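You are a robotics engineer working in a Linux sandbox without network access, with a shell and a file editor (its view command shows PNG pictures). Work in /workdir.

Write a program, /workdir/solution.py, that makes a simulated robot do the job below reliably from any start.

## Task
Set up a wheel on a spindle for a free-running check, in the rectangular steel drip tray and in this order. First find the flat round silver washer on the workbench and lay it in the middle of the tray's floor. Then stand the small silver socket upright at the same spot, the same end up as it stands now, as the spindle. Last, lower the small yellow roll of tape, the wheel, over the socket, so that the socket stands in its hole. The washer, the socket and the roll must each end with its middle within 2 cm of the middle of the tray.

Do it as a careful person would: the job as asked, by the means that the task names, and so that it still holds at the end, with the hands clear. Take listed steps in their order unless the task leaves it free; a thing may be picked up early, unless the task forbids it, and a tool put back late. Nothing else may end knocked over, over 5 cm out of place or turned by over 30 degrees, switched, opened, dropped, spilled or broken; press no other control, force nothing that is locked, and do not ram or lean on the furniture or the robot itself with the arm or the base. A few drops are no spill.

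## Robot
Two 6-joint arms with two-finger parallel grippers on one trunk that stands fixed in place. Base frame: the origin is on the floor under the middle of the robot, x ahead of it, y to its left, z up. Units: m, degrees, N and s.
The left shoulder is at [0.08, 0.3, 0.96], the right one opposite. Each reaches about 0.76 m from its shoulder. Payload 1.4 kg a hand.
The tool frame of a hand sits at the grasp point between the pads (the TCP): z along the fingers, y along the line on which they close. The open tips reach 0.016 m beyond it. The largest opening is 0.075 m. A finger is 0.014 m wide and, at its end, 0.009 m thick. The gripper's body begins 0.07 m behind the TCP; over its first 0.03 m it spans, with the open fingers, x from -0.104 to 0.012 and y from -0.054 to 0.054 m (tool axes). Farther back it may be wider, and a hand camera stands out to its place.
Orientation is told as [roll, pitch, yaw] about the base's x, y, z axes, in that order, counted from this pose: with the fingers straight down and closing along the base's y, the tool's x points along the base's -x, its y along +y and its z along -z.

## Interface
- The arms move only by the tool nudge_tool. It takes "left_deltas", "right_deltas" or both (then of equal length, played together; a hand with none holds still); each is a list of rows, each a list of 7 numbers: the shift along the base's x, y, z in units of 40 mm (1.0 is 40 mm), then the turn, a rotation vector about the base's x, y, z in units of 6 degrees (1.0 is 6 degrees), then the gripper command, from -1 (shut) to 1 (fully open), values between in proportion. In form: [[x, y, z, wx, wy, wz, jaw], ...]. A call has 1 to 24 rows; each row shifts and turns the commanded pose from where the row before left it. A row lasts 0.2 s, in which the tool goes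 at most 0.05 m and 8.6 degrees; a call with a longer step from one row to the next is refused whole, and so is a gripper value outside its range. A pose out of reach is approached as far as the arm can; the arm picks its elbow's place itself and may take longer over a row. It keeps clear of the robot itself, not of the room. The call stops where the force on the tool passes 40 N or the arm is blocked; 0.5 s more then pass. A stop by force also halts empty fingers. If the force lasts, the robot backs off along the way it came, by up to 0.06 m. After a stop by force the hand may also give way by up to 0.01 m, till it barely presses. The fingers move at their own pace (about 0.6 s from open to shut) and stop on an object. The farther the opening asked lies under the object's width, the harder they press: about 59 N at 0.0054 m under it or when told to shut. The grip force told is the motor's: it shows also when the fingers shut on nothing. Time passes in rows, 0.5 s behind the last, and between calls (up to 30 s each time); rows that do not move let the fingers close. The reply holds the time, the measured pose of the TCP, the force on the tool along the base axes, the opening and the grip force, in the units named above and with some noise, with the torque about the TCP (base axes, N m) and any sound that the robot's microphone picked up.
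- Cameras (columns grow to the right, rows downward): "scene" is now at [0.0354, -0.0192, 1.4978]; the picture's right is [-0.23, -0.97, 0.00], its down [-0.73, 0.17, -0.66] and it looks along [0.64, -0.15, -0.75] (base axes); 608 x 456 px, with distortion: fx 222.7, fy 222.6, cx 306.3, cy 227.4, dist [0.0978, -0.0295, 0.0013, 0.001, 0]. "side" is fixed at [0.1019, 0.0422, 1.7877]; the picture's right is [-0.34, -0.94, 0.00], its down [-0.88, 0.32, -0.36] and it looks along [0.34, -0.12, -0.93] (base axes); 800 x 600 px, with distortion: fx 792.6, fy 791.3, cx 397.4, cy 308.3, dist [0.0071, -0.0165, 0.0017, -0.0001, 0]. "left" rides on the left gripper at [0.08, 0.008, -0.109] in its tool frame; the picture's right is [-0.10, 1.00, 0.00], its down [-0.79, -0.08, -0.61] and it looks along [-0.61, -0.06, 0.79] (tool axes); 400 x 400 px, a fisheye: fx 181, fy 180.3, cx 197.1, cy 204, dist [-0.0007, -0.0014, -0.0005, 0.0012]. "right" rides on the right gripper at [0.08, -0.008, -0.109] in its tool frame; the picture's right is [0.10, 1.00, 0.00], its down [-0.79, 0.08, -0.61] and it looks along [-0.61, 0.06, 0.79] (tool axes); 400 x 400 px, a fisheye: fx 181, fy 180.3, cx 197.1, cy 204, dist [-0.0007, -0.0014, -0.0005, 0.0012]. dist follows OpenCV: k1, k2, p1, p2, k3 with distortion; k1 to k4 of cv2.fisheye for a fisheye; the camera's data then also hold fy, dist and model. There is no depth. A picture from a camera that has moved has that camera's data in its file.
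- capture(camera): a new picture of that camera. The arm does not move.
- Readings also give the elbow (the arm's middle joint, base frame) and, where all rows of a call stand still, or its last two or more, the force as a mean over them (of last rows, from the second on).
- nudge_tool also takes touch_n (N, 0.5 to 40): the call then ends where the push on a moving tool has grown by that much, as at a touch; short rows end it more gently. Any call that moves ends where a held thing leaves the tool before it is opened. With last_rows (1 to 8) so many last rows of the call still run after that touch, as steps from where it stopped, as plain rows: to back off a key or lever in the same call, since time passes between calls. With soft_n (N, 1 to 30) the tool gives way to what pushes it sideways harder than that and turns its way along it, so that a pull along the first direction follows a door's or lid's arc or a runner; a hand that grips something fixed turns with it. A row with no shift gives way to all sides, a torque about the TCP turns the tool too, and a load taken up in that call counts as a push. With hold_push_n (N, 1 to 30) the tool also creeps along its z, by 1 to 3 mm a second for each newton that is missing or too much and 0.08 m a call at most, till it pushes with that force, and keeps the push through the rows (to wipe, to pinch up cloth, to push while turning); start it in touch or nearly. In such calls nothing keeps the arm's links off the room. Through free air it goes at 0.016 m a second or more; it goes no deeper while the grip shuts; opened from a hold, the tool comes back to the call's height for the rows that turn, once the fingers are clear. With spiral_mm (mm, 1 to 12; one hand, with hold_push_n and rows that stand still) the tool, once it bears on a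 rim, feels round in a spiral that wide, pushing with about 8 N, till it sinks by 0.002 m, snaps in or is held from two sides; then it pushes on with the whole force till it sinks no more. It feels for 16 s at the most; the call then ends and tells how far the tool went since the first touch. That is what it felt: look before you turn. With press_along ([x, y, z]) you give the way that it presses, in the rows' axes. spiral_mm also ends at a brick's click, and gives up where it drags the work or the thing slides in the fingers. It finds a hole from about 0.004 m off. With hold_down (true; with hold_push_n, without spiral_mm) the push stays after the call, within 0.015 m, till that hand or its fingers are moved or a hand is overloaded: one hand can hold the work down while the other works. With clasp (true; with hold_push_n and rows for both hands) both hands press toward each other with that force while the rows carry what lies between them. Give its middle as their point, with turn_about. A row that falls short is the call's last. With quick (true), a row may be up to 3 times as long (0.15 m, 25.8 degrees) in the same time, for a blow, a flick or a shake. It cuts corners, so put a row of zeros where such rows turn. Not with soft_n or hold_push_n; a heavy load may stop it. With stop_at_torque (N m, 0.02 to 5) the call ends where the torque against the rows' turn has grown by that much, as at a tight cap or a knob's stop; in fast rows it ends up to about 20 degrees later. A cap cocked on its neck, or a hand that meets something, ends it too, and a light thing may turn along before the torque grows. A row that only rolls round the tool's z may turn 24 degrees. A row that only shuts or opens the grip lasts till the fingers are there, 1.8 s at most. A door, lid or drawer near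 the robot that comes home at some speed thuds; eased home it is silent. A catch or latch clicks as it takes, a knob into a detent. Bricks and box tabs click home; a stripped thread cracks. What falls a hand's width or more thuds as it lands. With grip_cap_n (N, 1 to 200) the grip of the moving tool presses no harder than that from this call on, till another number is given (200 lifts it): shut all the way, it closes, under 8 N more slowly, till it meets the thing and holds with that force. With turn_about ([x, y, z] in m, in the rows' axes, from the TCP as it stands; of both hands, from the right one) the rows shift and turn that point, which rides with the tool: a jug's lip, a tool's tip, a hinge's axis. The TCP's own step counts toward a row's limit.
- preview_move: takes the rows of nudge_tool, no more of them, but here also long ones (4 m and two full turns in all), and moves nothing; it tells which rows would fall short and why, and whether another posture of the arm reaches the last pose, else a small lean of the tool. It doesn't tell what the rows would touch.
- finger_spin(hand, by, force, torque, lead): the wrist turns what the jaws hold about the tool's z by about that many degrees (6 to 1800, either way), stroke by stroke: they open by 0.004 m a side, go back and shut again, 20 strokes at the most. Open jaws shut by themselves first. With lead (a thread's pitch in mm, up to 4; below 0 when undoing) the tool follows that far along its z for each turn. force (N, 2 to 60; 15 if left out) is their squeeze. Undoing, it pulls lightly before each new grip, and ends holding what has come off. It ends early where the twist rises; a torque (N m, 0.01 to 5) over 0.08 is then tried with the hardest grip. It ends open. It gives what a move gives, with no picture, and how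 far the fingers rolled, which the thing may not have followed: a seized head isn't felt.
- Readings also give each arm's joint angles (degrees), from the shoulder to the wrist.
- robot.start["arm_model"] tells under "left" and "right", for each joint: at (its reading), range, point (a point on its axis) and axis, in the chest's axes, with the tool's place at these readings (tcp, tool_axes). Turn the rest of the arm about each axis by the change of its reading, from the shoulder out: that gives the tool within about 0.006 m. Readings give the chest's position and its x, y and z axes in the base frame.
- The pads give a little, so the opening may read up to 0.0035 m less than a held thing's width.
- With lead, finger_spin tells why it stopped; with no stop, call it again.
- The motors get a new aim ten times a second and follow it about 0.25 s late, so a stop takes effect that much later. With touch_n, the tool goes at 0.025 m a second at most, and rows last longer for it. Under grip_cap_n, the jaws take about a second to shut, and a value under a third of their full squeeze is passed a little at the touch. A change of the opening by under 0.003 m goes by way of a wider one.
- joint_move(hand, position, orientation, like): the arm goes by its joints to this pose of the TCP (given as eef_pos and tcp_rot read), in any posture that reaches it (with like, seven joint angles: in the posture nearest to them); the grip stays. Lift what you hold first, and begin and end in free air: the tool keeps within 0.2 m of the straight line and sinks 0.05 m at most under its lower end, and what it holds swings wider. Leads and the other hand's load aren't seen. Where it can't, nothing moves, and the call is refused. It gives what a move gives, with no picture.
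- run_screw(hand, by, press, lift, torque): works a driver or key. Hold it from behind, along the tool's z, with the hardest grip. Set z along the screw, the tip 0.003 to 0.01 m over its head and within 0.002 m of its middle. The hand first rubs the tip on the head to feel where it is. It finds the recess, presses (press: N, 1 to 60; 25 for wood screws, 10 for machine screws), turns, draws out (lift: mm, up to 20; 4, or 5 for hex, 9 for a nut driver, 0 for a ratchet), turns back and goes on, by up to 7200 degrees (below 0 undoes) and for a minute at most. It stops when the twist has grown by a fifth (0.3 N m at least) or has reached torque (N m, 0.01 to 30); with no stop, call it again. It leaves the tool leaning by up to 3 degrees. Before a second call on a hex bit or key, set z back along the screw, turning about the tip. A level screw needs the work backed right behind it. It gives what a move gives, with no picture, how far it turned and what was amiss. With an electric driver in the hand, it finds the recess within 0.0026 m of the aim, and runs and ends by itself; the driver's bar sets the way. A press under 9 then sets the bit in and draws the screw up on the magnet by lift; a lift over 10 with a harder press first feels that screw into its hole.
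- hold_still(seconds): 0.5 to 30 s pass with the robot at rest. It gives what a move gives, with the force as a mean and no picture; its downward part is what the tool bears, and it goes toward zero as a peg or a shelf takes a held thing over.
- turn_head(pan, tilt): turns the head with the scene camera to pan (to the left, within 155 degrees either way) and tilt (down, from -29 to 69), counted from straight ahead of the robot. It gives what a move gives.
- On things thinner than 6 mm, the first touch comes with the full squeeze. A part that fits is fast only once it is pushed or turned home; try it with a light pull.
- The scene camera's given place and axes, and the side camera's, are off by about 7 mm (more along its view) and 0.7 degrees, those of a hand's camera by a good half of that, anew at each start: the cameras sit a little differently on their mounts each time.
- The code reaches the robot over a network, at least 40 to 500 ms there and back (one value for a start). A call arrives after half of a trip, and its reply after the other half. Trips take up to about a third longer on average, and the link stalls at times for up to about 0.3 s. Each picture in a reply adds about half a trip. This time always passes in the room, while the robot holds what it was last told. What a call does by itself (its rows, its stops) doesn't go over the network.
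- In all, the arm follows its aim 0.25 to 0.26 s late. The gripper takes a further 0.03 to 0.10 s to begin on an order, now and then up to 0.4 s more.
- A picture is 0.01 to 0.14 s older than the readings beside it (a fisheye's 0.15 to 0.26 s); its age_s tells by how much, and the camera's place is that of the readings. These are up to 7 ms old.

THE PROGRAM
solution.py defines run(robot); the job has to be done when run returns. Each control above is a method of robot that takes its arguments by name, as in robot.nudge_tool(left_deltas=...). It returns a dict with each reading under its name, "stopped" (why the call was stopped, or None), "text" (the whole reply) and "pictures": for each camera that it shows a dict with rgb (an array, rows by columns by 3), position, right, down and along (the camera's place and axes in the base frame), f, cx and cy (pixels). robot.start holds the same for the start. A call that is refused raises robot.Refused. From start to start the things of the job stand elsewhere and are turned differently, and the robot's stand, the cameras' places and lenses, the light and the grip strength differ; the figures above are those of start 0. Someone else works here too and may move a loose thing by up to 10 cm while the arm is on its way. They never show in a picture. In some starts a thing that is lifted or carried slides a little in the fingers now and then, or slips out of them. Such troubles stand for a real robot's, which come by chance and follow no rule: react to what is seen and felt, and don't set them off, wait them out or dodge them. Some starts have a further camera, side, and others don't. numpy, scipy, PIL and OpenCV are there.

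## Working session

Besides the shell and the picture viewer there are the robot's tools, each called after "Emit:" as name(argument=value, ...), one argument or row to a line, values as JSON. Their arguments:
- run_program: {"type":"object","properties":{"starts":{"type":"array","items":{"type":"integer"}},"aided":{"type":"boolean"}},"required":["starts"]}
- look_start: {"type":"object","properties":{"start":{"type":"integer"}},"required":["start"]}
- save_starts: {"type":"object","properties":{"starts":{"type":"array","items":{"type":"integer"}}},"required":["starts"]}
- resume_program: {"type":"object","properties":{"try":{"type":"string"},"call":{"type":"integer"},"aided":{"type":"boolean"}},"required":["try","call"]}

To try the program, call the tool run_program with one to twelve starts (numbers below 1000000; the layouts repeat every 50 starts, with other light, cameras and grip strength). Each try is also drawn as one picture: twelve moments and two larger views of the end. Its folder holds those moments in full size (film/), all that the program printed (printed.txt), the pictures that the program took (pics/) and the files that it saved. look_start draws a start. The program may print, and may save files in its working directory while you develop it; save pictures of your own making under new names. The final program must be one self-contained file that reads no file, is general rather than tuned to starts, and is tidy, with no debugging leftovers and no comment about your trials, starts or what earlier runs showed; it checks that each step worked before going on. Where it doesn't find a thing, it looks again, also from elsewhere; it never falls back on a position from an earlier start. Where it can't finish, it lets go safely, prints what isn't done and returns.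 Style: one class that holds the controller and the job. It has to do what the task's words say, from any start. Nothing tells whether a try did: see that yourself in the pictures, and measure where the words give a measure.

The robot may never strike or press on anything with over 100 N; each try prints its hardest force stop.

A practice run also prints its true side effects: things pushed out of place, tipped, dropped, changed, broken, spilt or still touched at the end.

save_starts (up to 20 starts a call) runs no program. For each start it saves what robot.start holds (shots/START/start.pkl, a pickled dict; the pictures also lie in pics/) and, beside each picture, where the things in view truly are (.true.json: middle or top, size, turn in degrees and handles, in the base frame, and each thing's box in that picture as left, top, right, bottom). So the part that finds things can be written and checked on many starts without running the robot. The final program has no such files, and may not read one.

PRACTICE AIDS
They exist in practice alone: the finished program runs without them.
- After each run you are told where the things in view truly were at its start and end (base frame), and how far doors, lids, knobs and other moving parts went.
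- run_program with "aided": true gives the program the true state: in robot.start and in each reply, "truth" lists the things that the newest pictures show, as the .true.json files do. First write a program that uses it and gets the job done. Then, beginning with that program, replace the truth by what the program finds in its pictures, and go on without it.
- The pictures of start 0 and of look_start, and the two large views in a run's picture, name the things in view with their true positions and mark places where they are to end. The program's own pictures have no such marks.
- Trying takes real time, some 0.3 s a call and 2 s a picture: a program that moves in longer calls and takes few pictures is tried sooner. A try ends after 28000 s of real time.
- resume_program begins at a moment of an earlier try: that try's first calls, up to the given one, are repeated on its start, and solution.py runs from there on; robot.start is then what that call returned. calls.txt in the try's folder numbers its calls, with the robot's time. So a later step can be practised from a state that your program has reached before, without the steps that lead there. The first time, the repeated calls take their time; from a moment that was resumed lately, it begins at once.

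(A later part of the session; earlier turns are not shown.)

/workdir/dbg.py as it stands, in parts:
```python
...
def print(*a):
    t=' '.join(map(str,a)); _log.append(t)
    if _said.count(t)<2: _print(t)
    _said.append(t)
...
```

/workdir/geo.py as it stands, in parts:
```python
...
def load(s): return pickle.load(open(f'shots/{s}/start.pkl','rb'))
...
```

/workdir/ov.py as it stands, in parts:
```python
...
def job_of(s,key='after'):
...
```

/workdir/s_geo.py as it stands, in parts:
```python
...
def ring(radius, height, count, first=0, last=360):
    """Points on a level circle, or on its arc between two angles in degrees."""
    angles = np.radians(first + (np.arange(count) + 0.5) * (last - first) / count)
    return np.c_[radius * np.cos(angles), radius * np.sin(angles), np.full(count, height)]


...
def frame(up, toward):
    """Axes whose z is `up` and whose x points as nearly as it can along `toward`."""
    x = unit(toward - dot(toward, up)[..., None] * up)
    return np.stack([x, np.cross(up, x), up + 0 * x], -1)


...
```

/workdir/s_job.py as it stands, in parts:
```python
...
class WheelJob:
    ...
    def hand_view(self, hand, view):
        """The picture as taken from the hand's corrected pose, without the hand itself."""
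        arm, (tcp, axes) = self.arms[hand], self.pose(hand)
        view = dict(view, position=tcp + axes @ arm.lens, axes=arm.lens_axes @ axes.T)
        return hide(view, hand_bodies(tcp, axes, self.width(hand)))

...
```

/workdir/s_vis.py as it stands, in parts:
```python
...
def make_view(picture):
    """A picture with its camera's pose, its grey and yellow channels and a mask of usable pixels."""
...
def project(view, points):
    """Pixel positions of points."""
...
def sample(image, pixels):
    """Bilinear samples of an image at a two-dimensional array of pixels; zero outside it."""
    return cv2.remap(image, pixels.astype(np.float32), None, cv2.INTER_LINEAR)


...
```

View /workdir/v/a.png

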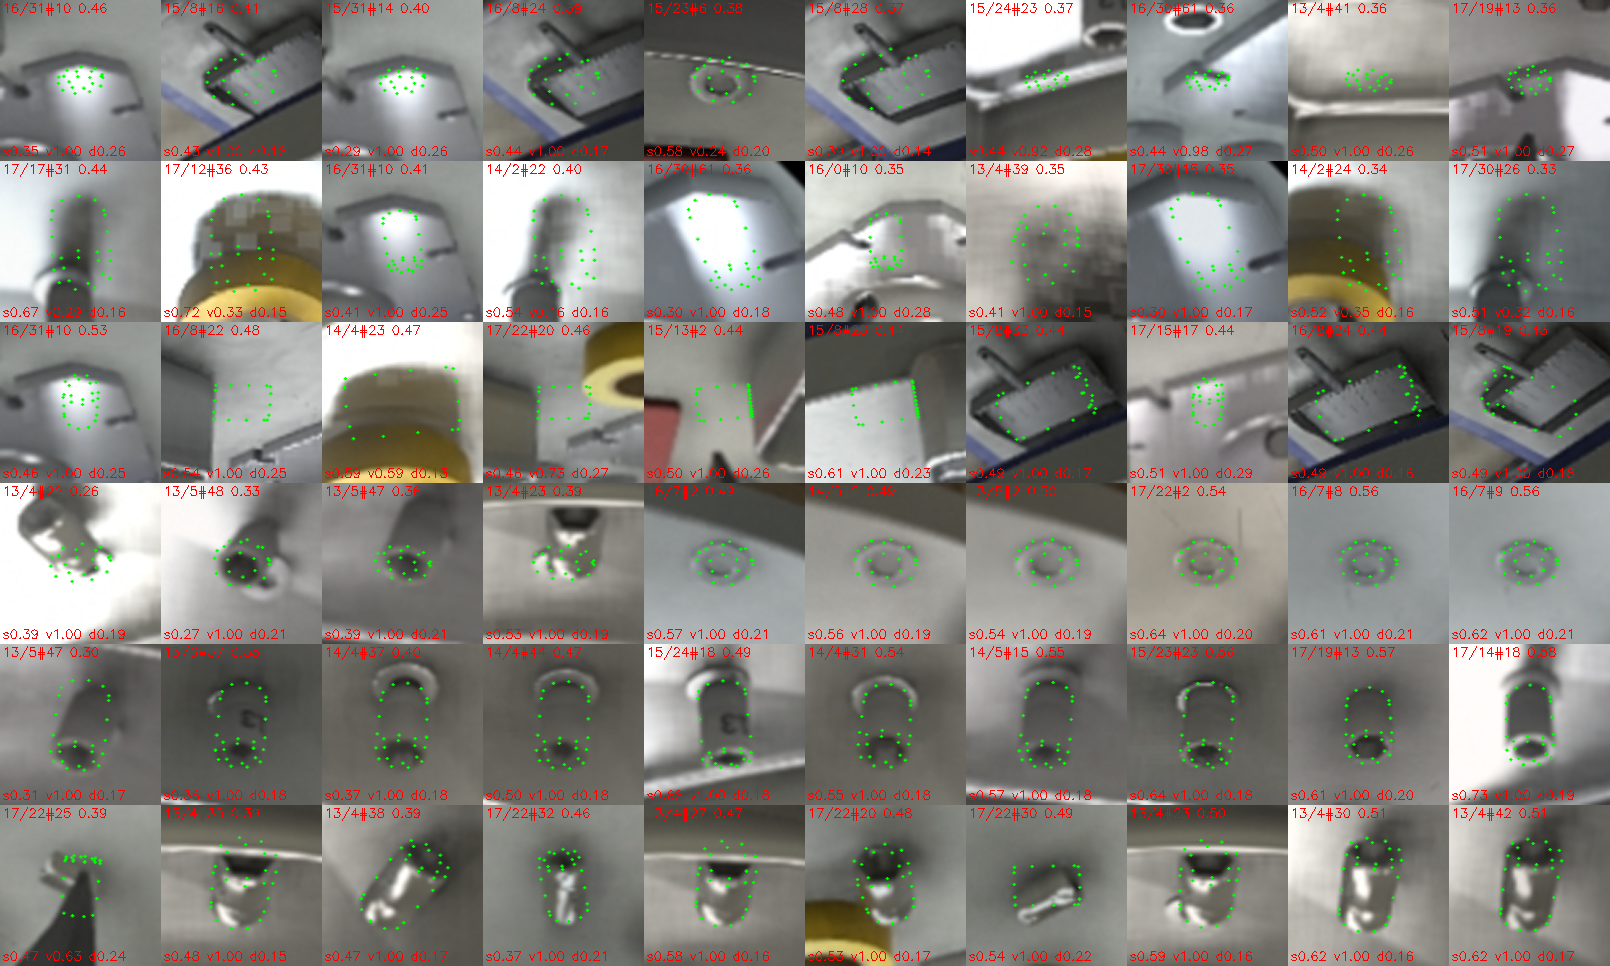

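```bash
cd /workdir && cat > lg4.py <<'E'
from hd import *
np.set_printoptions(precision=2)
L=[l for l in pickle.load(open('lf.pkl','rb')) if l['known']]; D=[]
for l in L:
    s=l['s']; v=job_of(s).hand_view(s['cam'],S.make_view(s['pic'])); f=l['fits']['L']; a=f.rotation[:,2]*np.sign(f.rotation[:,2]@l['top'])
    if abs(a@l['top'])>.9: D.append((v,f,S.frame(a,v['position']-f.centre)))
for z0,z1 in((-.008,-.002),(-.007,-.002),(-.0065,-.0025),(-.009,-.002),(-.010,-.002),(-.006,-.002)):
  for ang in(65,45):
    e=[]
    for v,f,axes in D:
        r=[np.abs(np.diff(S.sample(v['grey'],S.project(v,np.array([S.ring(.009,w*z,15,-ang,ang) for z in np.linspace(z0,z1,9)])@axes.T+f.centre)),axis=0)).mean() for w in(1,-1)]
        e.append((r[0]-r[1])/(r[0]+r[1]))
    print(z0,z1,ang,np.percentile(e,[0,1,3,10,50]),np.mean(np.array(e)>0).round(3))
E
python3 lg4.py
```

```text
-0.008 -0.002 65 [-0.1  -0.06  0.02  0.16  0.29] 0.977
-0.008 -0.002 45 [-0.11 -0.06  0.02  0.16  0.32] 0.977
-0.007 -0.002 65 [-0.17 -0.06  0.01  0.15  0.32] 0.971
-0.007 -0.002 45 [-0.17 -0.07  0.02  0.15  0.33] 0.977
-0.0065 -0.0025 65 [-0.19 -0.05  0.04  0.15  0.35] 0.983
-0.0065 -0.0025 45 [-0.19 -0.05  0.07  0.16  0.37] 0.983
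-0.009 -0.002 65 [-0.08 -0.03  0.07  0.15  0.28] 0.977
-0.009 -0.002 45 [-0.1  -0.05  0.05  0.16  0.31] 0.977
-0.01 -0.002 65 [-0.07 -0.01  0.08  0.14  0.27] 0.983
-0.01 -0.002 45 [-0.08 -0.04  0.05  0.16  0.29] 0.983
-0.006 -0.002 65 [-0.26 -0.09  0.05  0.13  0.35] 0.977
-0.006 -0.002 45 [-0.25 -0.1   0.06  0.16  0.36] 0.977
```

```bash
cd /workdir && ls && wc -l s_geo.py s_vis.py s_job.py dbg.py && cat mk.sh && cat s_geo.py
```

```text
bl.py
bm.py
bn.pkl
bn.py
dbg.py
fo.py
fp.py
fp0.pkl
fp1.pkl
fq.py
fr.py
fr2.py
fv.py
geo.py
hd.py
hv.pkl
hv.py
kin.py
le.py
lf.pkl
lf.py
lg.sh
lg2.py
lg3.py
lg4.py
lib.py
ly.pkl
ly.py
mk.sh
mont.py
old
ov.py
p1.py
p2.py
p3.py
p4.py
pics
rg.py
rs.py
runs
s_geo.py
s_job.py
s_vis.py
sc.pkl
sc.py
shots
sm.py
sol.py
solution.py
start0
summ.py
sv.py
t5.py
t6.py
t7.py
t8.py
t9.py
tf.py
v
x_lay.py
x_wash.py
zz.py
  160 s_geo.py
  383 s_vis.py
  627 s_job.py
   85 dbg.py
 1255 total
cat s_geo.py s_vis.py s_job.py > sol.py; cat sol.py dbg.py $@ > solution.py; python3 -c "import solution"
"""Stacks a washer, a socket and a roll of tape in the middle of the drip tray.

The scene camera gives a rough map of the bench. The hand cameras then measure each part, and
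the tray serves them as a landmark that corrects the arms' readings. A part's pose is its
`middle` and the direction `up` of its own top. Lengths are in metres and angles in radians.
"""
from types import SimpleNamespace

import cv2
import numpy as np
from scipy.spatial.transform import Rotation

UP = np.array([0.0, 0.0, 1.0])

# The work. Parts are listed in the order in which they go into the tray. Each is taken with the
# fingers `opening` apart, pinched `grip` over its middle to within `aim` and with `squeeze`
# newtons, and set down with a tilt of about `slant` at most, within `leeway` of its place.
PARTS = {
    "washer": SimpleNamespace(radius=0.012, bore=0.0065, height=0.0025, opening=0.038, grip=0.001, aim=0.0025,
                              squeeze=10, slant=0.25, leeway=0.009),
    "socket": SimpleNamespace(radius=0.009, bore=0.0062, height=0.028, opening=0.038, grip=-0.005, aim=0.005,
                              squeeze=30, slant=0.07, leeway=0.009),
    "tape": SimpleNamespace(radius=0.031, bore=0.0175, height=0.019, opening=0.075, grip=-0.004, aim=0.004,
                            squeeze=30, slant=0.05, leeway=0.012),
}
SOCKET_WAIST = (-0.008, -0.002)
TRAY_HALF, TRAY_CORNER, TRAY_HEIGHT, TRAY_FLOOR = np.array([0.14, 0.10]), 0.015, 0.05, 0.004
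BENCH_Z, HOVER, CLUTTER_HEIGHT = 0.85, 0.08, 0.125
CELL = 0.005
MAP_X, MAP_Y = np.arange(0.25, 0.95, CELL), np.arange(-0.7, 0.7, CELL)

# The robot. Shapes are in the tool frame, with a finger's y counted from its pad.
SHOULDERS = {"left": np.array([0.06, 0.3, 0.96]), "right": np.array([0.06, -0.3, 0.96])}
UPPER_ARM, FOREARM, WRIST, LONGEST_STRETCH, ELBOW_STRAIGHT = 0.264, 0.2523, 0.074, 0.505, 0.24
JOINT_LIMITS = [1.45, 1.2, 1.9]  # of the wrist's three joints
JOINT_FRICTION = np.radians([0.14, 0.7, 0.45, 0.33, 0.15, 0.1])
CREEP = 0.0015  # how far a hand slides forward as it presses down
FINGERS_DOWN = np.diag([-1.0, 1.0, -1.0])
FULL_OPENING, PINCH = 0.075, np.array([0.004, 0, 0.015])
FINGER_END = np.array([(0.007, 0, 0.016), (-0.007, 0, 0.016)])
FINGER_EDGES = [[(0.0025, 0, 0.0158), (-0.0165, 0, 0.0038)], [(0.0055, 0.0035, 0.0133), (0.0055, 0.0072, -0.0082)],
                [(0.0045, 0.001, 0.0168), (0.0045, 0.002, 0.0168)]]
FINGER_HULLS = [[(0.0045, 0, 0.017), (0.0045, 0.003, 0.017), (0.0055, 0.0072, -0.008), (-0.0165, 0, 0.0038), (-0.05, 0, -0.03)],
                [(0.0055, 0.0072, -0.008), (0.0055, 0.026, -0.055), (0.0055, 0.022, -0.07), (-0.09, 0, -0.07), (-0.05, 0, -0.03)]]
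BODY_HULL = [(x, y, z) for x in (0.012, -0.1) for y in (-0.048, 0.048) for z in (-0.067, -0.09)]
FINGER_BALLS = [(0, 0.004, 0.009, 0.008), (0, 0.005, -0.008, 0.008), (-0.003, 0.009, -0.03, 0.01), (-0.005, 0.015, -0.052, 0.012),
                (-0.02, 0.004, -0.006, 0.006), (-0.04, 0.005, -0.028, 0.007), (-0.065, 0.006, -0.052, 0.008)]
BODY_BALLS = [(x, y, -0.085, 0.018) for x in (-0.004, -0.046, -0.088) for y in (-0.04, 0, 0.04)] + [(-0.044, 0, -0.14, 0.04)]
CAMERA_BALLS = [(0.02, 0, -0.112, 0.011), (0.04, 0, -0.112, 0.011), (0.06, 0, -0.112, 0.011), (0.087, 0, -0.118, 0.021)]
LEANS, SWIVELS = np.radians(np.arange(-28, 61, 4)), np.radians(np.arange(-110, 111, 10))
HEAD_POSES = [(0, 55), (-20, 50), (20, 50)]


# ---------------------------------------------------------------- geometry

def turn(rotvec):
    return Rotation.from_rotvec(np.reshape(rotvec, (-1, 3))).as_matrix().reshape(np.shape(rotvec) + (3,))


def rotvec_of(matrix):
    return Rotation.from_matrix(matrix).as_rotvec()


def yaw_matrix(angle):
    return turn(np.asarray(angle, float)[..., None] * UP)


def bearing(v):
    return np.arctan2(v[..., 1], v[..., 0])


def level_distance(a, b):
    return np.linalg.norm((a - b)[..., :2], axis=-1)


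def unit(v):
    return v / (np.linalg.norm(v, axis=-1, keepdims=True) + 1e-12)


def dot(a, b):
    return (a * b).sum(-1)


def grid(*axes):
    return np.stack(np.meshgrid(*axes, indexing="ij"), -1).reshape(-1, len(axes))


def ring(radius, height, count, first=0, last=360):
    """Points on a level circle, or on its arc between two angles in degrees."""
    angles = np.radians(first + (np.arange(count) + 0.5) * (last - first) / count)
    return np.c_[radius * np.cos(angles), radius * np.sin(angles), np.full(count, height)]


def disc(centre, radius, step=0.0015):
    """Points that fill a level circle."""
    offsets = np.arange(-radius, radius + step, step)
    points = centre + grid(offsets, offsets, [0])
    return points[level_distance(points, centre) <= radius]


def frame(up, toward):
    """Axes whose z is `up` and whose x points as nearly as it can along `toward`."""
    x = unit(toward - dot(toward, up)[..., None] * up)
    return np.stack([x, np.cross(up, x), up + 0 * x], -1)


def tool_axes(heading, lean):
    """Fingers that close along a level line and point forward of straight down by `lean`."""
    return yaw_matrix(heading) @ turn(np.asarray(lean)[..., None] * [0, -1, 0]) @ FINGERS_DOWN


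def grip_position(name, middle, axes):
    """Where the TCP is when the fingers hold a resting part. They take it higher up where the camera would meet the bench."""
    tcp = middle + PARTS[name].grip * UP - axes @ PINCH
    camera_height = (tcp + axes @ CAMERA_BALLS[-1][:3])[..., 2:] - BENCH_Z
    return tcp + np.clip(0.022 - camera_height, 0, PARTS[name].height / 2) * UP


def half_height(name, up):
    """How far a part reaches above and below its middle."""
    return abs(up[2]) * PARTS[name].height / 2 + np.hypot(*up[:2]) * PARTS[name].radius


def is_lying(up):
    return up[2] < 0.5


def earlier_parts(name):
    return list(PARTS)[:list(PARTS).index(name)]


def arm_joints(hand, tcp, axes):
    """The six joint angles for a tool pose, and the distance from shoulder to wrist."""
    x, y, z = np.moveaxis(axes, -1, 0)
    cross_point = tcp - 0.1664 * z - 0.044 * x - SHOULDERS[hand]
    outward = unit(cross_point * [1, 1, 0])
    sideways = np.cross(UP, outward)
    link = unit(z - dot(z, sideways)[..., None] * sideways)
    wrist = cross_point - WRIST * link
    ahead, above = dot(wrist, outward) - 0.02, wrist[..., 2]
    stretch = np.hypot(ahead, above)
    bend = np.arccos(np.clip((stretch ** 2 - UPPER_ARM ** 2 - FOREARM ** 2) / (2 * UPPER_ARM * FOREARM), -0.999, 0.999))
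    shoulder = np.arctan2(ahead, above) - np.arctan2(FOREARM * np.sin(bend), UPPER_ARM + FOREARM * np.cos(bend))
    elbow = bend + ELBOW_STRAIGHT
    pitch = np.arctan2(-link[..., 2], dot(link, outward)) + np.pi / 2 - shoulder - elbow
    hinge = np.cross(link, sideways)
    roll = np.arctan2(dot(hinge, y), -dot(hinge, x))
    return np.stack([bearing(cross_point), shoulder, elbow, pitch, np.arcsin(dot(z, sideways)), roll], -1), stretch


def hand_balls(opening):
    """Balls (x, y, z, radius) that cover the hand, those of its camera last."""
    fingers = [(x, side * (opening / 2 + y), z, r) for side in (-1, 1) for x, y, z, r in FINGER_BALLS]
    return np.array(fingers + BODY_BALLS + CAMERA_BALLS)


def map_value(layer, points):
    rows = np.clip(np.round((points[..., 0] - MAP_X[0]) / CELL).astype(int), 0, len(MAP_X) - 1)
    cols = np.clip(np.round((points[..., 1] - MAP_Y[0]) / CELL).astype(int), 0, len(MAP_Y) - 1)
    return layer[rows, cols]
```

```bash
cd /workdir && cat s_vis.py
```

```text
# ---------------------------------------------------------------- pictures

def make_view(picture):
    """A picture with its camera's pose, its grey and yellow channels and a mask of usable pixels."""
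    rgb = picture["rgb"].astype(np.float32)
    warm = np.minimum(rgb[..., 0], rgb[..., 1])
    rows, cols = warm.shape
    usable = np.zeros((rows, cols), np.float32)
    if picture["model"] == "fisheye":
        cv2.circle(usable, (cols // 2, rows // 2 + 1), cols // 2 - 7, 1, -1)
    else:
        usable[2:-2, 2:-2] = 1
    return dict(picture, position=np.array(picture["position"], float), usable=usable,
                axes=np.array([picture[key] for key in ("right", "down", "along")]),
                grey=cv2.cvtColor(rgb, cv2.COLOR_RGB2GRAY), yellow=255 * (warm - rgb[..., 2]) / (warm + 30))


def project(view, points):
    """Pixel positions of points."""
    q = (points - view["position"]) @ view["axes"].T
    x, y, z, k = q[..., 0], q[..., 1], q[..., 2], view["dist"]
    if view["model"] == "fisheye":
        r = np.hypot(x, y) + 1e-9
        t = np.arctan2(r, z)
        s = t * t
        gain = t * (1 + s * (k[0] + s * (k[1] + s * (k[2] + s * k[3])))) / r
        u, v = x * gain, y * gain
    else:
        z = np.maximum(z, 1e-3)
        x, y = x / z, y / z
        s = np.minimum(x * x + y * y, 3.0)
        gain = 1 + s * (k[0] + s * (k[1] + s * k[4]))
        u = x * gain + 2 * k[2] * x * y + k[3] * (s + 2 * x * x)
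        v = y * gain + 2 * k[3] * x * y + k[2] * (s + 2 * y * y)
    return np.stack([view["f"] * u + view["cx"], view["fy"] * v + view["cy"]], -1)


def sample(image, pixels):
    """Bilinear samples of an image at a two-dimensional array of pixels; zero outside it."""
    return cv2.remap(image, pixels.astype(np.float32), None, cv2.INTER_LINEAR)


def silhouette(view, corners):
    """The pixels that a convex body covers."""
    edges = np.linspace(corners[:, None], corners[None], 6).reshape(-1, 3)
    mask = np.zeros(view["grey"].shape, np.float32)
    return cv2.fillConvexPoly(mask, cv2.convexHull(np.round(project(view, edges)).astype(np.int32)), 1)


def hide(view, bodies):
    """The same view without the pixels that these convex bodies cover."""
    return dict(view, usable=np.prod([view["usable"]] + [1 - silhouette(view, body) for body in bodies], 0))


def hand_bodies(tcp, axes, opening):
    fingers = [[(x, side * (opening / 2 + y), z) for x, y, z in hull] for side in (-1, 1) for hull in FINGER_HULLS]
    return [np.array(hull) @ axes.T + tcp for hull in fingers + [BODY_HULL]]


def part_body(name, middle, up, margin):
    part = PARTS[name]
    ends = np.vstack([ring(part.radius + margin, side * (part.height + margin) / 2, 16) for side in (-1, 1)])
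    return ends @ frame(up, np.cross(up, [1, 1, 1])).T + middle


def tray_body(tray, margin=0.005):
    return grid([-1, 1], [-1, 1], [0, 1]) * [*(TRAY_HALF + margin), TRAY_HEIGHT] @ tray.rotation.T + tray.centre


# ---------------------------------------------------------------- outlines and their fit

UPRIGHT, LEANING, LYING = UP[None], unit(ring(0.22, 1, 6)), ring(1, 0, 12, 0, 180)


def curve(points, along, out, sign=0, weight=1.0):
    """Edge samples: `sign` says whether the picture mostly gets brighter (1) or darker (-1) toward `out`."""
    n = len(points)
    return dict(points=points, along=np.broadcast_to(along, (n, 3)), out=np.broadcast_to(out, (n, 3)),
                sign=np.full(n, sign), weight=np.full(n, weight))


def joined(curves):
    return {key: np.concatenate([c[key] for c in curves]) for key in curves[0]}


def arc(radius, height, count, first=0, last=360, weight=1.0):
    out = ring(1, 0, count, first, last)
    return curve(radius * out + height * UP, np.cross(UP, out), out, 0, weight)


def tray_outline(eye, spacing=0.01):
    """The rim, and the foot of each inner wall that an eye (in the tray's frame) sees."""
    curves = []
    for out in ring(1, 0, 4, -45, 315):
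        along = np.cross(UP, out)
        reach, span = abs(out[:2]) @ TRAY_HALF, abs(along[:2]) @ TRAY_HALF - TRAY_CORNER
        line = np.linspace(-span, span, int(2 * span / spacing) + 1)[:, None] * along
        inset, inward = (0.0015, -1) if eye @ out < reach else (0, 1)
        curves.append(curve(line + (reach - inset) * out + TRAY_HEIGHT * UP, along, -inward * out, 1))
        foot = line + (reach - 0.004) * out + 0.008 * UP
        at_rim = foot + (eye - foot) * (TRAY_HEIGHT - 0.008) / max(eye[2] - 0.008, 1e-3)
        seen = (np.abs(at_rim[:, :2]) < TRAY_HALF - 0.01).all(1)
        curves.append(curve(foot[seen], along, out + UP, -1, 0.15))
    return joined(curves)


def part_outline(name, eye):
    """The edges of a hollow cylinder that an eye (in the part's frame) sees."""
    part = PARTS[name]
    toward = np.degrees(bearing(eye))
    half = np.degrees(np.arccos(min(part.radius / np.hypot(*eye[:2]), 1)))
    face_open = min(abs(unit(eye)[2]) / 0.4, 1)
    curves = []
    for end in (-part.height / 2, part.height / 2):
        face_seen = eye[2] / end > 1
        curves.append(arc(part.radius, end, 14, toward - half, toward + half, 0.35 * face_open if face_seen else 1.0))
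        if face_seen:
            curves += [arc(part.radius, end, 14, toward + half, toward + 360 - half), arc(part.bore, end, 18, weight=face_open)]
    count = round(3 * part.height / part.radius)
    heights = ((np.arange(count)[:, None] + 0.5) / count - 0.5) * part.height * UP
    return joined(curves + [curve(part.radius * out + heights, UP, out) for out in ring(1, 0, 2, toward - 2 * half, toward + 2 * half)])


def finger_outline(opening):
    """The silhouette of both fingertips as the hand's camera sees it, in the tool frame."""
    curves = []
    for side in (-1, 1):
        for ends, out, count, weight in zip(FINGER_EDGES, ([0, -side, 0], [0, side, 0], UP), (14, 14, 2), (1.0, 1.0, 3.0)):
            a, b = (np.array([x, side * (opening / 2 + y), z]) for x, y, z in ends)
            curves.append(curve(np.linspace(a, b, count), unit(b - a), np.array(out, float), 1, weight))
    return joined(curves)


def edge_field(view, blur, channel="grey", faint=3.0):
    """Edge direction per pixel as a doubled-angle vector, of length near 1 on a clear edge."""
    image = cv2.GaussianBlur(view[channel], (0, 0), 0.7)
    gx, gy = (cv2.Sobel(image, cv2.CV_32F, i, 1 - i, scale=0.125) for i in (1, 0))
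    field = np.dstack([gx * gx - gy * gy, 2 * gx * gy]) * (view["usable"] / (gx * gx + gy * gy + faint ** 2))[..., None]
    return cv2.GaussianBlur(field, (0, 0), blur)


def short_edges(field):
    """The same field without the edges that run on for longer than a part is wide."""
    soft = cv2.GaussianBlur(field, (0, 0), 1.0)
    angle = np.arctan2(soft[..., 1], soft[..., 0]) / 2
    along, pixels = np.dstack([-np.sin(angle), np.cos(angle)]), np.dstack(np.indices(angle.shape)[::-1])
    runs = [np.mean([dot(sample(soft, pixels + way * far * along), unit(soft)) > 0.2 for far in (12, 20, 28, 36)], 0) for way in (1, -1)]
    return field * np.clip(2.5 - 2.5 * np.maximum(*runs), 0, 1).astype(np.float32)[..., None]


def outline_scores(view, field, outline, centres, rotations):
    """How well an outline lies on the picture's edges, for each of many poses."""
    scores = []
    for i in range(0, len(centres), 4000):
        turned = np.swapaxes(rotations[i:i + 4000], 1, 2)
        points = outline["points"] @ turned + centres[i:i + 4000, None]
        pixels = project(view, points)
        t = unit(project(view, points + 1e-3 * outline["along"] @ turned) - pixels)
        f = sample(field, pixels)
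        agree = f[..., 0] * (t[..., 1] ** 2 - t[..., 0] ** 2) - f[..., 1] * 2 * t[..., 0] * t[..., 1]
        scores.append(agree @ outline["weight"] / outline["weight"].sum())
    return np.concatenate(scores)


def match_edges(view, channel, outline, centre, rotation, reach):
    """For each outline sample the best edge within `reach` pixels: its pixel, normal, strength and visibility."""
    points = outline["points"] @ rotation.T + centre
    pixels = project(view, points)
    along = unit(project(view, points + 1e-3 * outline["along"] @ rotation.T) - pixels)
    normal = along[:, ::-1] * [1, -1]
    outward = project(view, points + 1e-3 * outline["out"] @ rotation.T) - pixels
    normal *= np.where(dot(normal, outward) < 0, -1, 1)[:, None]
    steps = np.arange(-reach - 1, reach + 1.01, 0.25)
    line = pixels[:, None] + steps[:, None] * normal[:, None]
    profile = sum(sample(view[channel], line + k * along[:, None]) for k in (-1, 0, 1)) / 3
    slope, steps = (profile[:, 6:] - profile[:, :-6]) / 1.5, steps[3:-3]
    sign = outline["sign"][:, None]
    slope = np.where(sign * slope < 0, 0.3, 1.0) * np.abs(slope)
    mid = slope[:, 1:-1]
    peaks = np.where((mid >= slope[:, :-2]) & (mid > slope[:, 2:]), np.maximum(mid, 0), 0)
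    best = (np.sqrt(peaks) * np.exp(-0.5 * (steps[1:-1] / reach) ** 2)).argmax(1)
    rows = np.arange(len(best))
    before, peak, after = (slope[rows, best + k] for k in (0, 1, 2))
    offset = steps[best + 1] + 0.125 * np.clip((after - before) / (2 * peak - before - after + 1e-6), -1, 1)
    seen = sample(view["usable"], line).min(1) > 0.5
    return pixels + offset[:, None] * normal, normal, peaks[rows, best] * seen, seen


def fit_pose(view, outline_for, centre, rotation, spread, reaches, channel="grey", start=np.zeros(6), pivot=None, faint=4.0):
    """Refine a rigid pose on the picture's edges. `spread` is the prior's deviation in shift (3) and turn (3)."""
    pivot = centre if pivot is None else pivot
    prior = np.diag(np.asarray(spread, float) ** -2.0)
    change = np.array(start, float)

    def posed(x):
        return pivot + turn(x[3:]) @ (centre - pivot) + x[:3], turn(x[3:]) @ rotation

    def misses(x):
        c, r = posed(x)
        return dot(project(view, outline["points"] @ r.T + c) - found, normal)

    for reach in reaches:
        at, turned = posed(change)
        outline = outline_for((view["position"] - at) @ turned)
        found, normal, strength, seen = match_edges(view, channel, outline, at, turned, reach)
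        trust = outline["weight"] * strength ** 2 / (strength ** 2 + faint ** 2)
        miss = misses(change)
        jacobian = np.stack([(misses(change + 1e-5 * e) - miss) / 1e-5 for e in np.eye(6)], 1)
        step = np.zeros(6)
        for _ in range(4):
            w = trust / (1 + ((miss + jacobian @ step) / (0.35 * reach)) ** 2) ** 2
            step = -np.linalg.solve(jacobian.T @ (w[:, None] * jacobian) + prior, jacobian.T @ (w * miss) + prior @ change)
        change = change + step
    hits = trust @ np.exp(-0.5 * (misses(change) / 0.6) ** 2)
    visible = outline["weight"] @ seen
    at, turned = posed(change)
    return SimpleNamespace(centre=at, rotation=turned, change=change, merit=hits - 0.5 * change @ prior @ change,
                           support=hits / max(visible, 1e-6), shown=visible / outline["weight"].sum())


def best_apart(scores, places, count, apart):
    """Indices of the best scores, no two of whose places lie nearer than `apart`."""
    scores, chosen = scores.copy(), []
    while len(chosen) < count and len(scores) and scores.max() > -1:
        chosen.append(scores.argmax())
        scores[np.linalg.norm(places - places[chosen[-1]], axis=1) < apart] = -1
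    return chosen


def search_tray(view):
    """The best fit of the tray anywhere on the bench."""
    poses = grid(np.arange(0.3, 0.76, 0.012), np.arange(-0.45, 0.45, 0.012), np.radians(np.arange(0, 180, 6)))
    centres = np.c_[poses[:, :2], np.full(len(poses), BENCH_Z)]
    outline = tray_outline(UP, 0.025)
    rim = {key: value[outline["weight"] == 1] for key, value in outline.items()}
    scores = outline_scores(view, edge_field(view, 1.8, faint=8), rim, centres, yaw_matrix(poses[:, 2]))
    spread = [0.02, 0.02, 0.008, 0.012, 0.012, 0.1]
    starts = [(centres[i], yaw_matrix(poses[i, 2])) for i in best_apart(scores, poses * [1, 1, 0.15], 8, 0.02)]
    for reaches in ((4, 3, 2, 2, 1.5, 1.5), (3, 2, 1.5, 1.5)):
        best = max((fit_pose(view, tray_outline, *start, spread, reaches) for start in starts), key=lambda fit: fit.merit)
        near = best.centre * [1, 1, 0] + grid([-0.005, 0, 0.005], [-0.005, 0, 0.005], [BENCH_Z])
        starts = [(centre, yaw_matrix(bearing(best.rotation[:, 0]))) for centre in near]
    return best


def track_tray(view, tray, tcp, spread):
    """The tray's pose in the view of a hand whose own pose is off by about `spread`."""
    draws = np.random.default_rng(0).normal(size=(6000, 6)) * spread
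    turns = turn(draws[:, 3:])
    outline = tray_outline((view["position"] - tray.centre) @ tray.rotation, 0.02)
    scores = outline_scores(view, edge_field(view, 2.5, faint=8), outline,
                            tcp + turns @ (tray.centre - tcp) + draws[:, :3], turns @ tray.rotation)
    starts = [np.zeros(6), *draws[np.argsort(-scores)[:8]]]
    fits = [fit_pose(view, tray_outline, tray.centre, tray.rotation, spread, (8, 6, 4, 3, 2, 2, 1.5), start=start, pivot=tcp)
            for start in starts]
    return max(fits, key=lambda fit: fit.merit)


def fit_fingers(view, opening):
    """Where the fingers appear, against where they should, in a view given in the tool frame."""
    outline = finger_outline(opening)
    ray = unit(PINCH - view["position"])
    across = np.arange(-0.012, 0.0121, 0.001)
    shifts = grid(across, across, np.arange(-0.006, 0.0061, 0.003)) @ np.array([[0, 1, 0], np.cross(ray, [0, 1, 0]), ray])
    points, shade = outline["points"] + shifts[:, None], np.log(view["grey"] + 10)
    outside, inside = (sample(shade, project(view, points + gap * outline["out"])) for gap in (0.002, -0.002))
    best = shifts[(np.minimum(outside - inside, 0.6) @ outline["weight"]).argmax()]
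    return fit_pose(view, lambda eye: outline, np.zeros(3), np.eye(3), [0.004] * 3 + [1e-5] * 3, (3, 2, 1.5, 1.5),
                    start=[*best, 0, 0, 0], faint=10)


def fit_part(view, name, middles, ups):
    """The best fit of a part's outline, begun from the most promising of these middles and directions."""
    if name == "tape":
        channel, reaches, field = "yellow", (3, 2, 1.5, 1.5), edge_field(view, 1.5, "yellow")
    else:
        channel, reaches, field = "grey", (1.5, 1.5, 1, 1), short_edges(edge_field(view, 0.6))
    eyes = view["position"] - middles
    scores = np.array([outline_scores(view, field, part_outline(name, np.array([0.15, 0, eyes.mean(0) @ up])), middles,
                                      frame(up, eyes)) for up in ups])
    fits, spread = [], [0.006] * 3 + [0.02, 0.02, 0.15 if is_lying(ups[0]) else 0.02]
    for i in best_apart(scores.max(0), middles, 5, 0.004):
        fits.append(fit_pose(view, lambda eye: part_outline(name, eye), middles[i], frame(ups[scores[:, i].argmax()], eyes[i]),
                             spread, reaches, channel, faint=3))
        fits[-1].quality = (scores[:, i].max() + fits[-1].support) / 2
    return max(fits, key=lambda fit: fit.quality)


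def likeliest_fit(fits):
    """The best of some fits, of which the earlier are likelier."""
    best = None
    for fit in fits:
        if best is None or fit.quality > best.quality + 0.03:
            best = fit
        if best.quality > 0.55:
            break
    return best


def on_ray(view, fit, planes):
    """The point on the line of sight to a fit that best suits its apparent size and these (normal, point, doubt) planes."""
    ray = fit.centre - view["position"]
    planes = [(unit(ray), fit.centre, 0.15 * ray @ ray), *planes]
    slopes = np.array([normal @ ray / doubt for normal, _, doubt in planes])
    misses = np.array([normal @ (point - fit.centre) / doubt for normal, point, doubt in planes])
    return fit.centre + ray * (slopes @ misses) / (slopes @ slopes)


def socket_top(view, fit):
    """The level direction of a lying socket's top, which is the end farther from the groove of its waist."""
    axes = frame(fit.rotation[:, 2], view["position"] - fit.centre)
    roughness = []
    for way in (1, -1):
        skin = np.array([ring(PARTS["socket"].radius, way * z, 15, -65, 65) for z in np.linspace(*SOCKET_WAIST, 9)])
        roughness.append(np.abs(np.diff(sample(view["grey"], project(view, skin @ axes.T + fit.centre)), axis=0)).mean())
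    return unit(axes[:, 2] * [1, 1, 0]) * (1 if roughness[0] > roughness[1] else -1)


# ---------------------------------------------------------------- the bench from afar

def shade_pattern(name):
    """Points on and around a part that faces along x, and how light each looks from the head."""
    part = PARTS[name]
    r, h = part.radius, part.height
    if name == "socket":
        side = np.vstack([ring(r, z, 2, -50, 50) for z in (0.005, 0.01, 0.015, 0.02)])
        zones = [(ring(0.003, h, 6), -1), (side, -0.45)]
    else:
        zones = [(ring((r + part.bore) / 2, h, 14), 1), (ring(part.bore / 4, h, 4), -0.1)]
    for gap in (0.002, 0.005) if name == "washer" else (0.006, 0.012):
        zones += [(ring(r + gap, 0, 5, -90, 90), -0.2 * (gap < 0.003)), (ring(r + gap, h, 5, 90, 270), 0), (ring(r + gap, h / 2, 2), 0)]
    return np.vstack([points for points, _ in zones]), np.concatenate([np.full(len(points), shade) for points, shade in zones])


def shade_scores(view, name, places):
    """The correlation of the picture with the light and dark of a part that stands on each of these places."""
    points, shades = shade_pattern(name)
    channel, noise = ("yellow", 15) if name == "tape" else ("grey", 2)
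    image, scores = cv2.GaussianBlur(view[channel], (0, 0), 0.4), []
    for some in np.array_split(places, len(places) // 8000 + 1):
        seen = sample(image, project(view, points @ np.swapaxes(frame(UP, view["position"] - some), 1, 2) + some[:, None]))
        seen -= seen.mean(1, keepdims=True)
        scores.append(seen @ unit(shades - shades.mean()) / np.sqrt(dot(seen, seen) + len(shades) * noise ** 2))
    return np.concatenate(scores)


def map_pixels(view):
    return project(view, grid(MAP_X, MAP_Y, [BENCH_Z]).reshape(len(MAP_X), len(MAP_Y), 3))


def wide_patches(cells, anchor):
    """Those of the cells that form wide patches which reach the anchor."""
    cells = cv2.morphologyEx(cells.astype(np.uint8), cv2.MORPH_OPEN, cv2.getStructuringElement(cv2.MORPH_ELLIPSE, (7, 7)))
    count, patches = cv2.connectedComponents(cells, connectivity=4)
    return np.isin(patches, [k for k in range(1, count) if (patches[anchor] == k).any() and (patches == k).sum() > 600])


def bare_bench(view, tray):
    """The map cells that show bare bench: smooth, of the colour that prevails and joined to the tray."""
    pixels = map_pixels(view)
    shade = np.log(cv2.medianBlur(view["rgb"], 3).astype(np.float32) + 20)
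    contrast = cv2.morphologyEx(shade, cv2.MORPH_GRADIENT, np.ones((3, 3))).max(2)
    behind_tray = sample(silhouette(view, tray_body(tray)), pixels)
    beside_tray = cv2.dilate(behind_tray, np.ones((1, 21))) > 0
    smooth = wide_patches((sample(contrast, pixels) < 0.08) & (behind_tray == 0) & (sample(view["usable"], pixels) > 0), beside_tray)
    x, y = np.meshgrid(MAP_X, MAP_Y, indexing="ij")
    terms, colours, plain = np.dstack([x ** 0, x, y, y * y]), sample(shade, pixels), smooth
    for tolerance in (0.4, 0.25, 0.15, 0.12):
        plain = smooth & (np.abs(colours - terms @ np.linalg.lstsq(terms[plain], colours[plain], rcond=None)[0]).max(2) < tolerance)
    return wide_patches(plain, beside_tray)


def clutter(view, bench):
    """The map cells behind the bench's front edge that show something other than bare bench."""
    known = bench | (sample(view["usable"], map_pixels(view)) < 1)
    cells = ((np.cumsum(known, 0) > 0) & ~known).astype(np.uint8)
    return cv2.morphologyEx(cells, cv2.MORPH_OPEN, np.ones((8, 8))) > 0


def distance_to(cells):
    return CELL * cv2.distanceTransform((~cells).astype(np.uint8), cv2.DIST_L2, 5)
```

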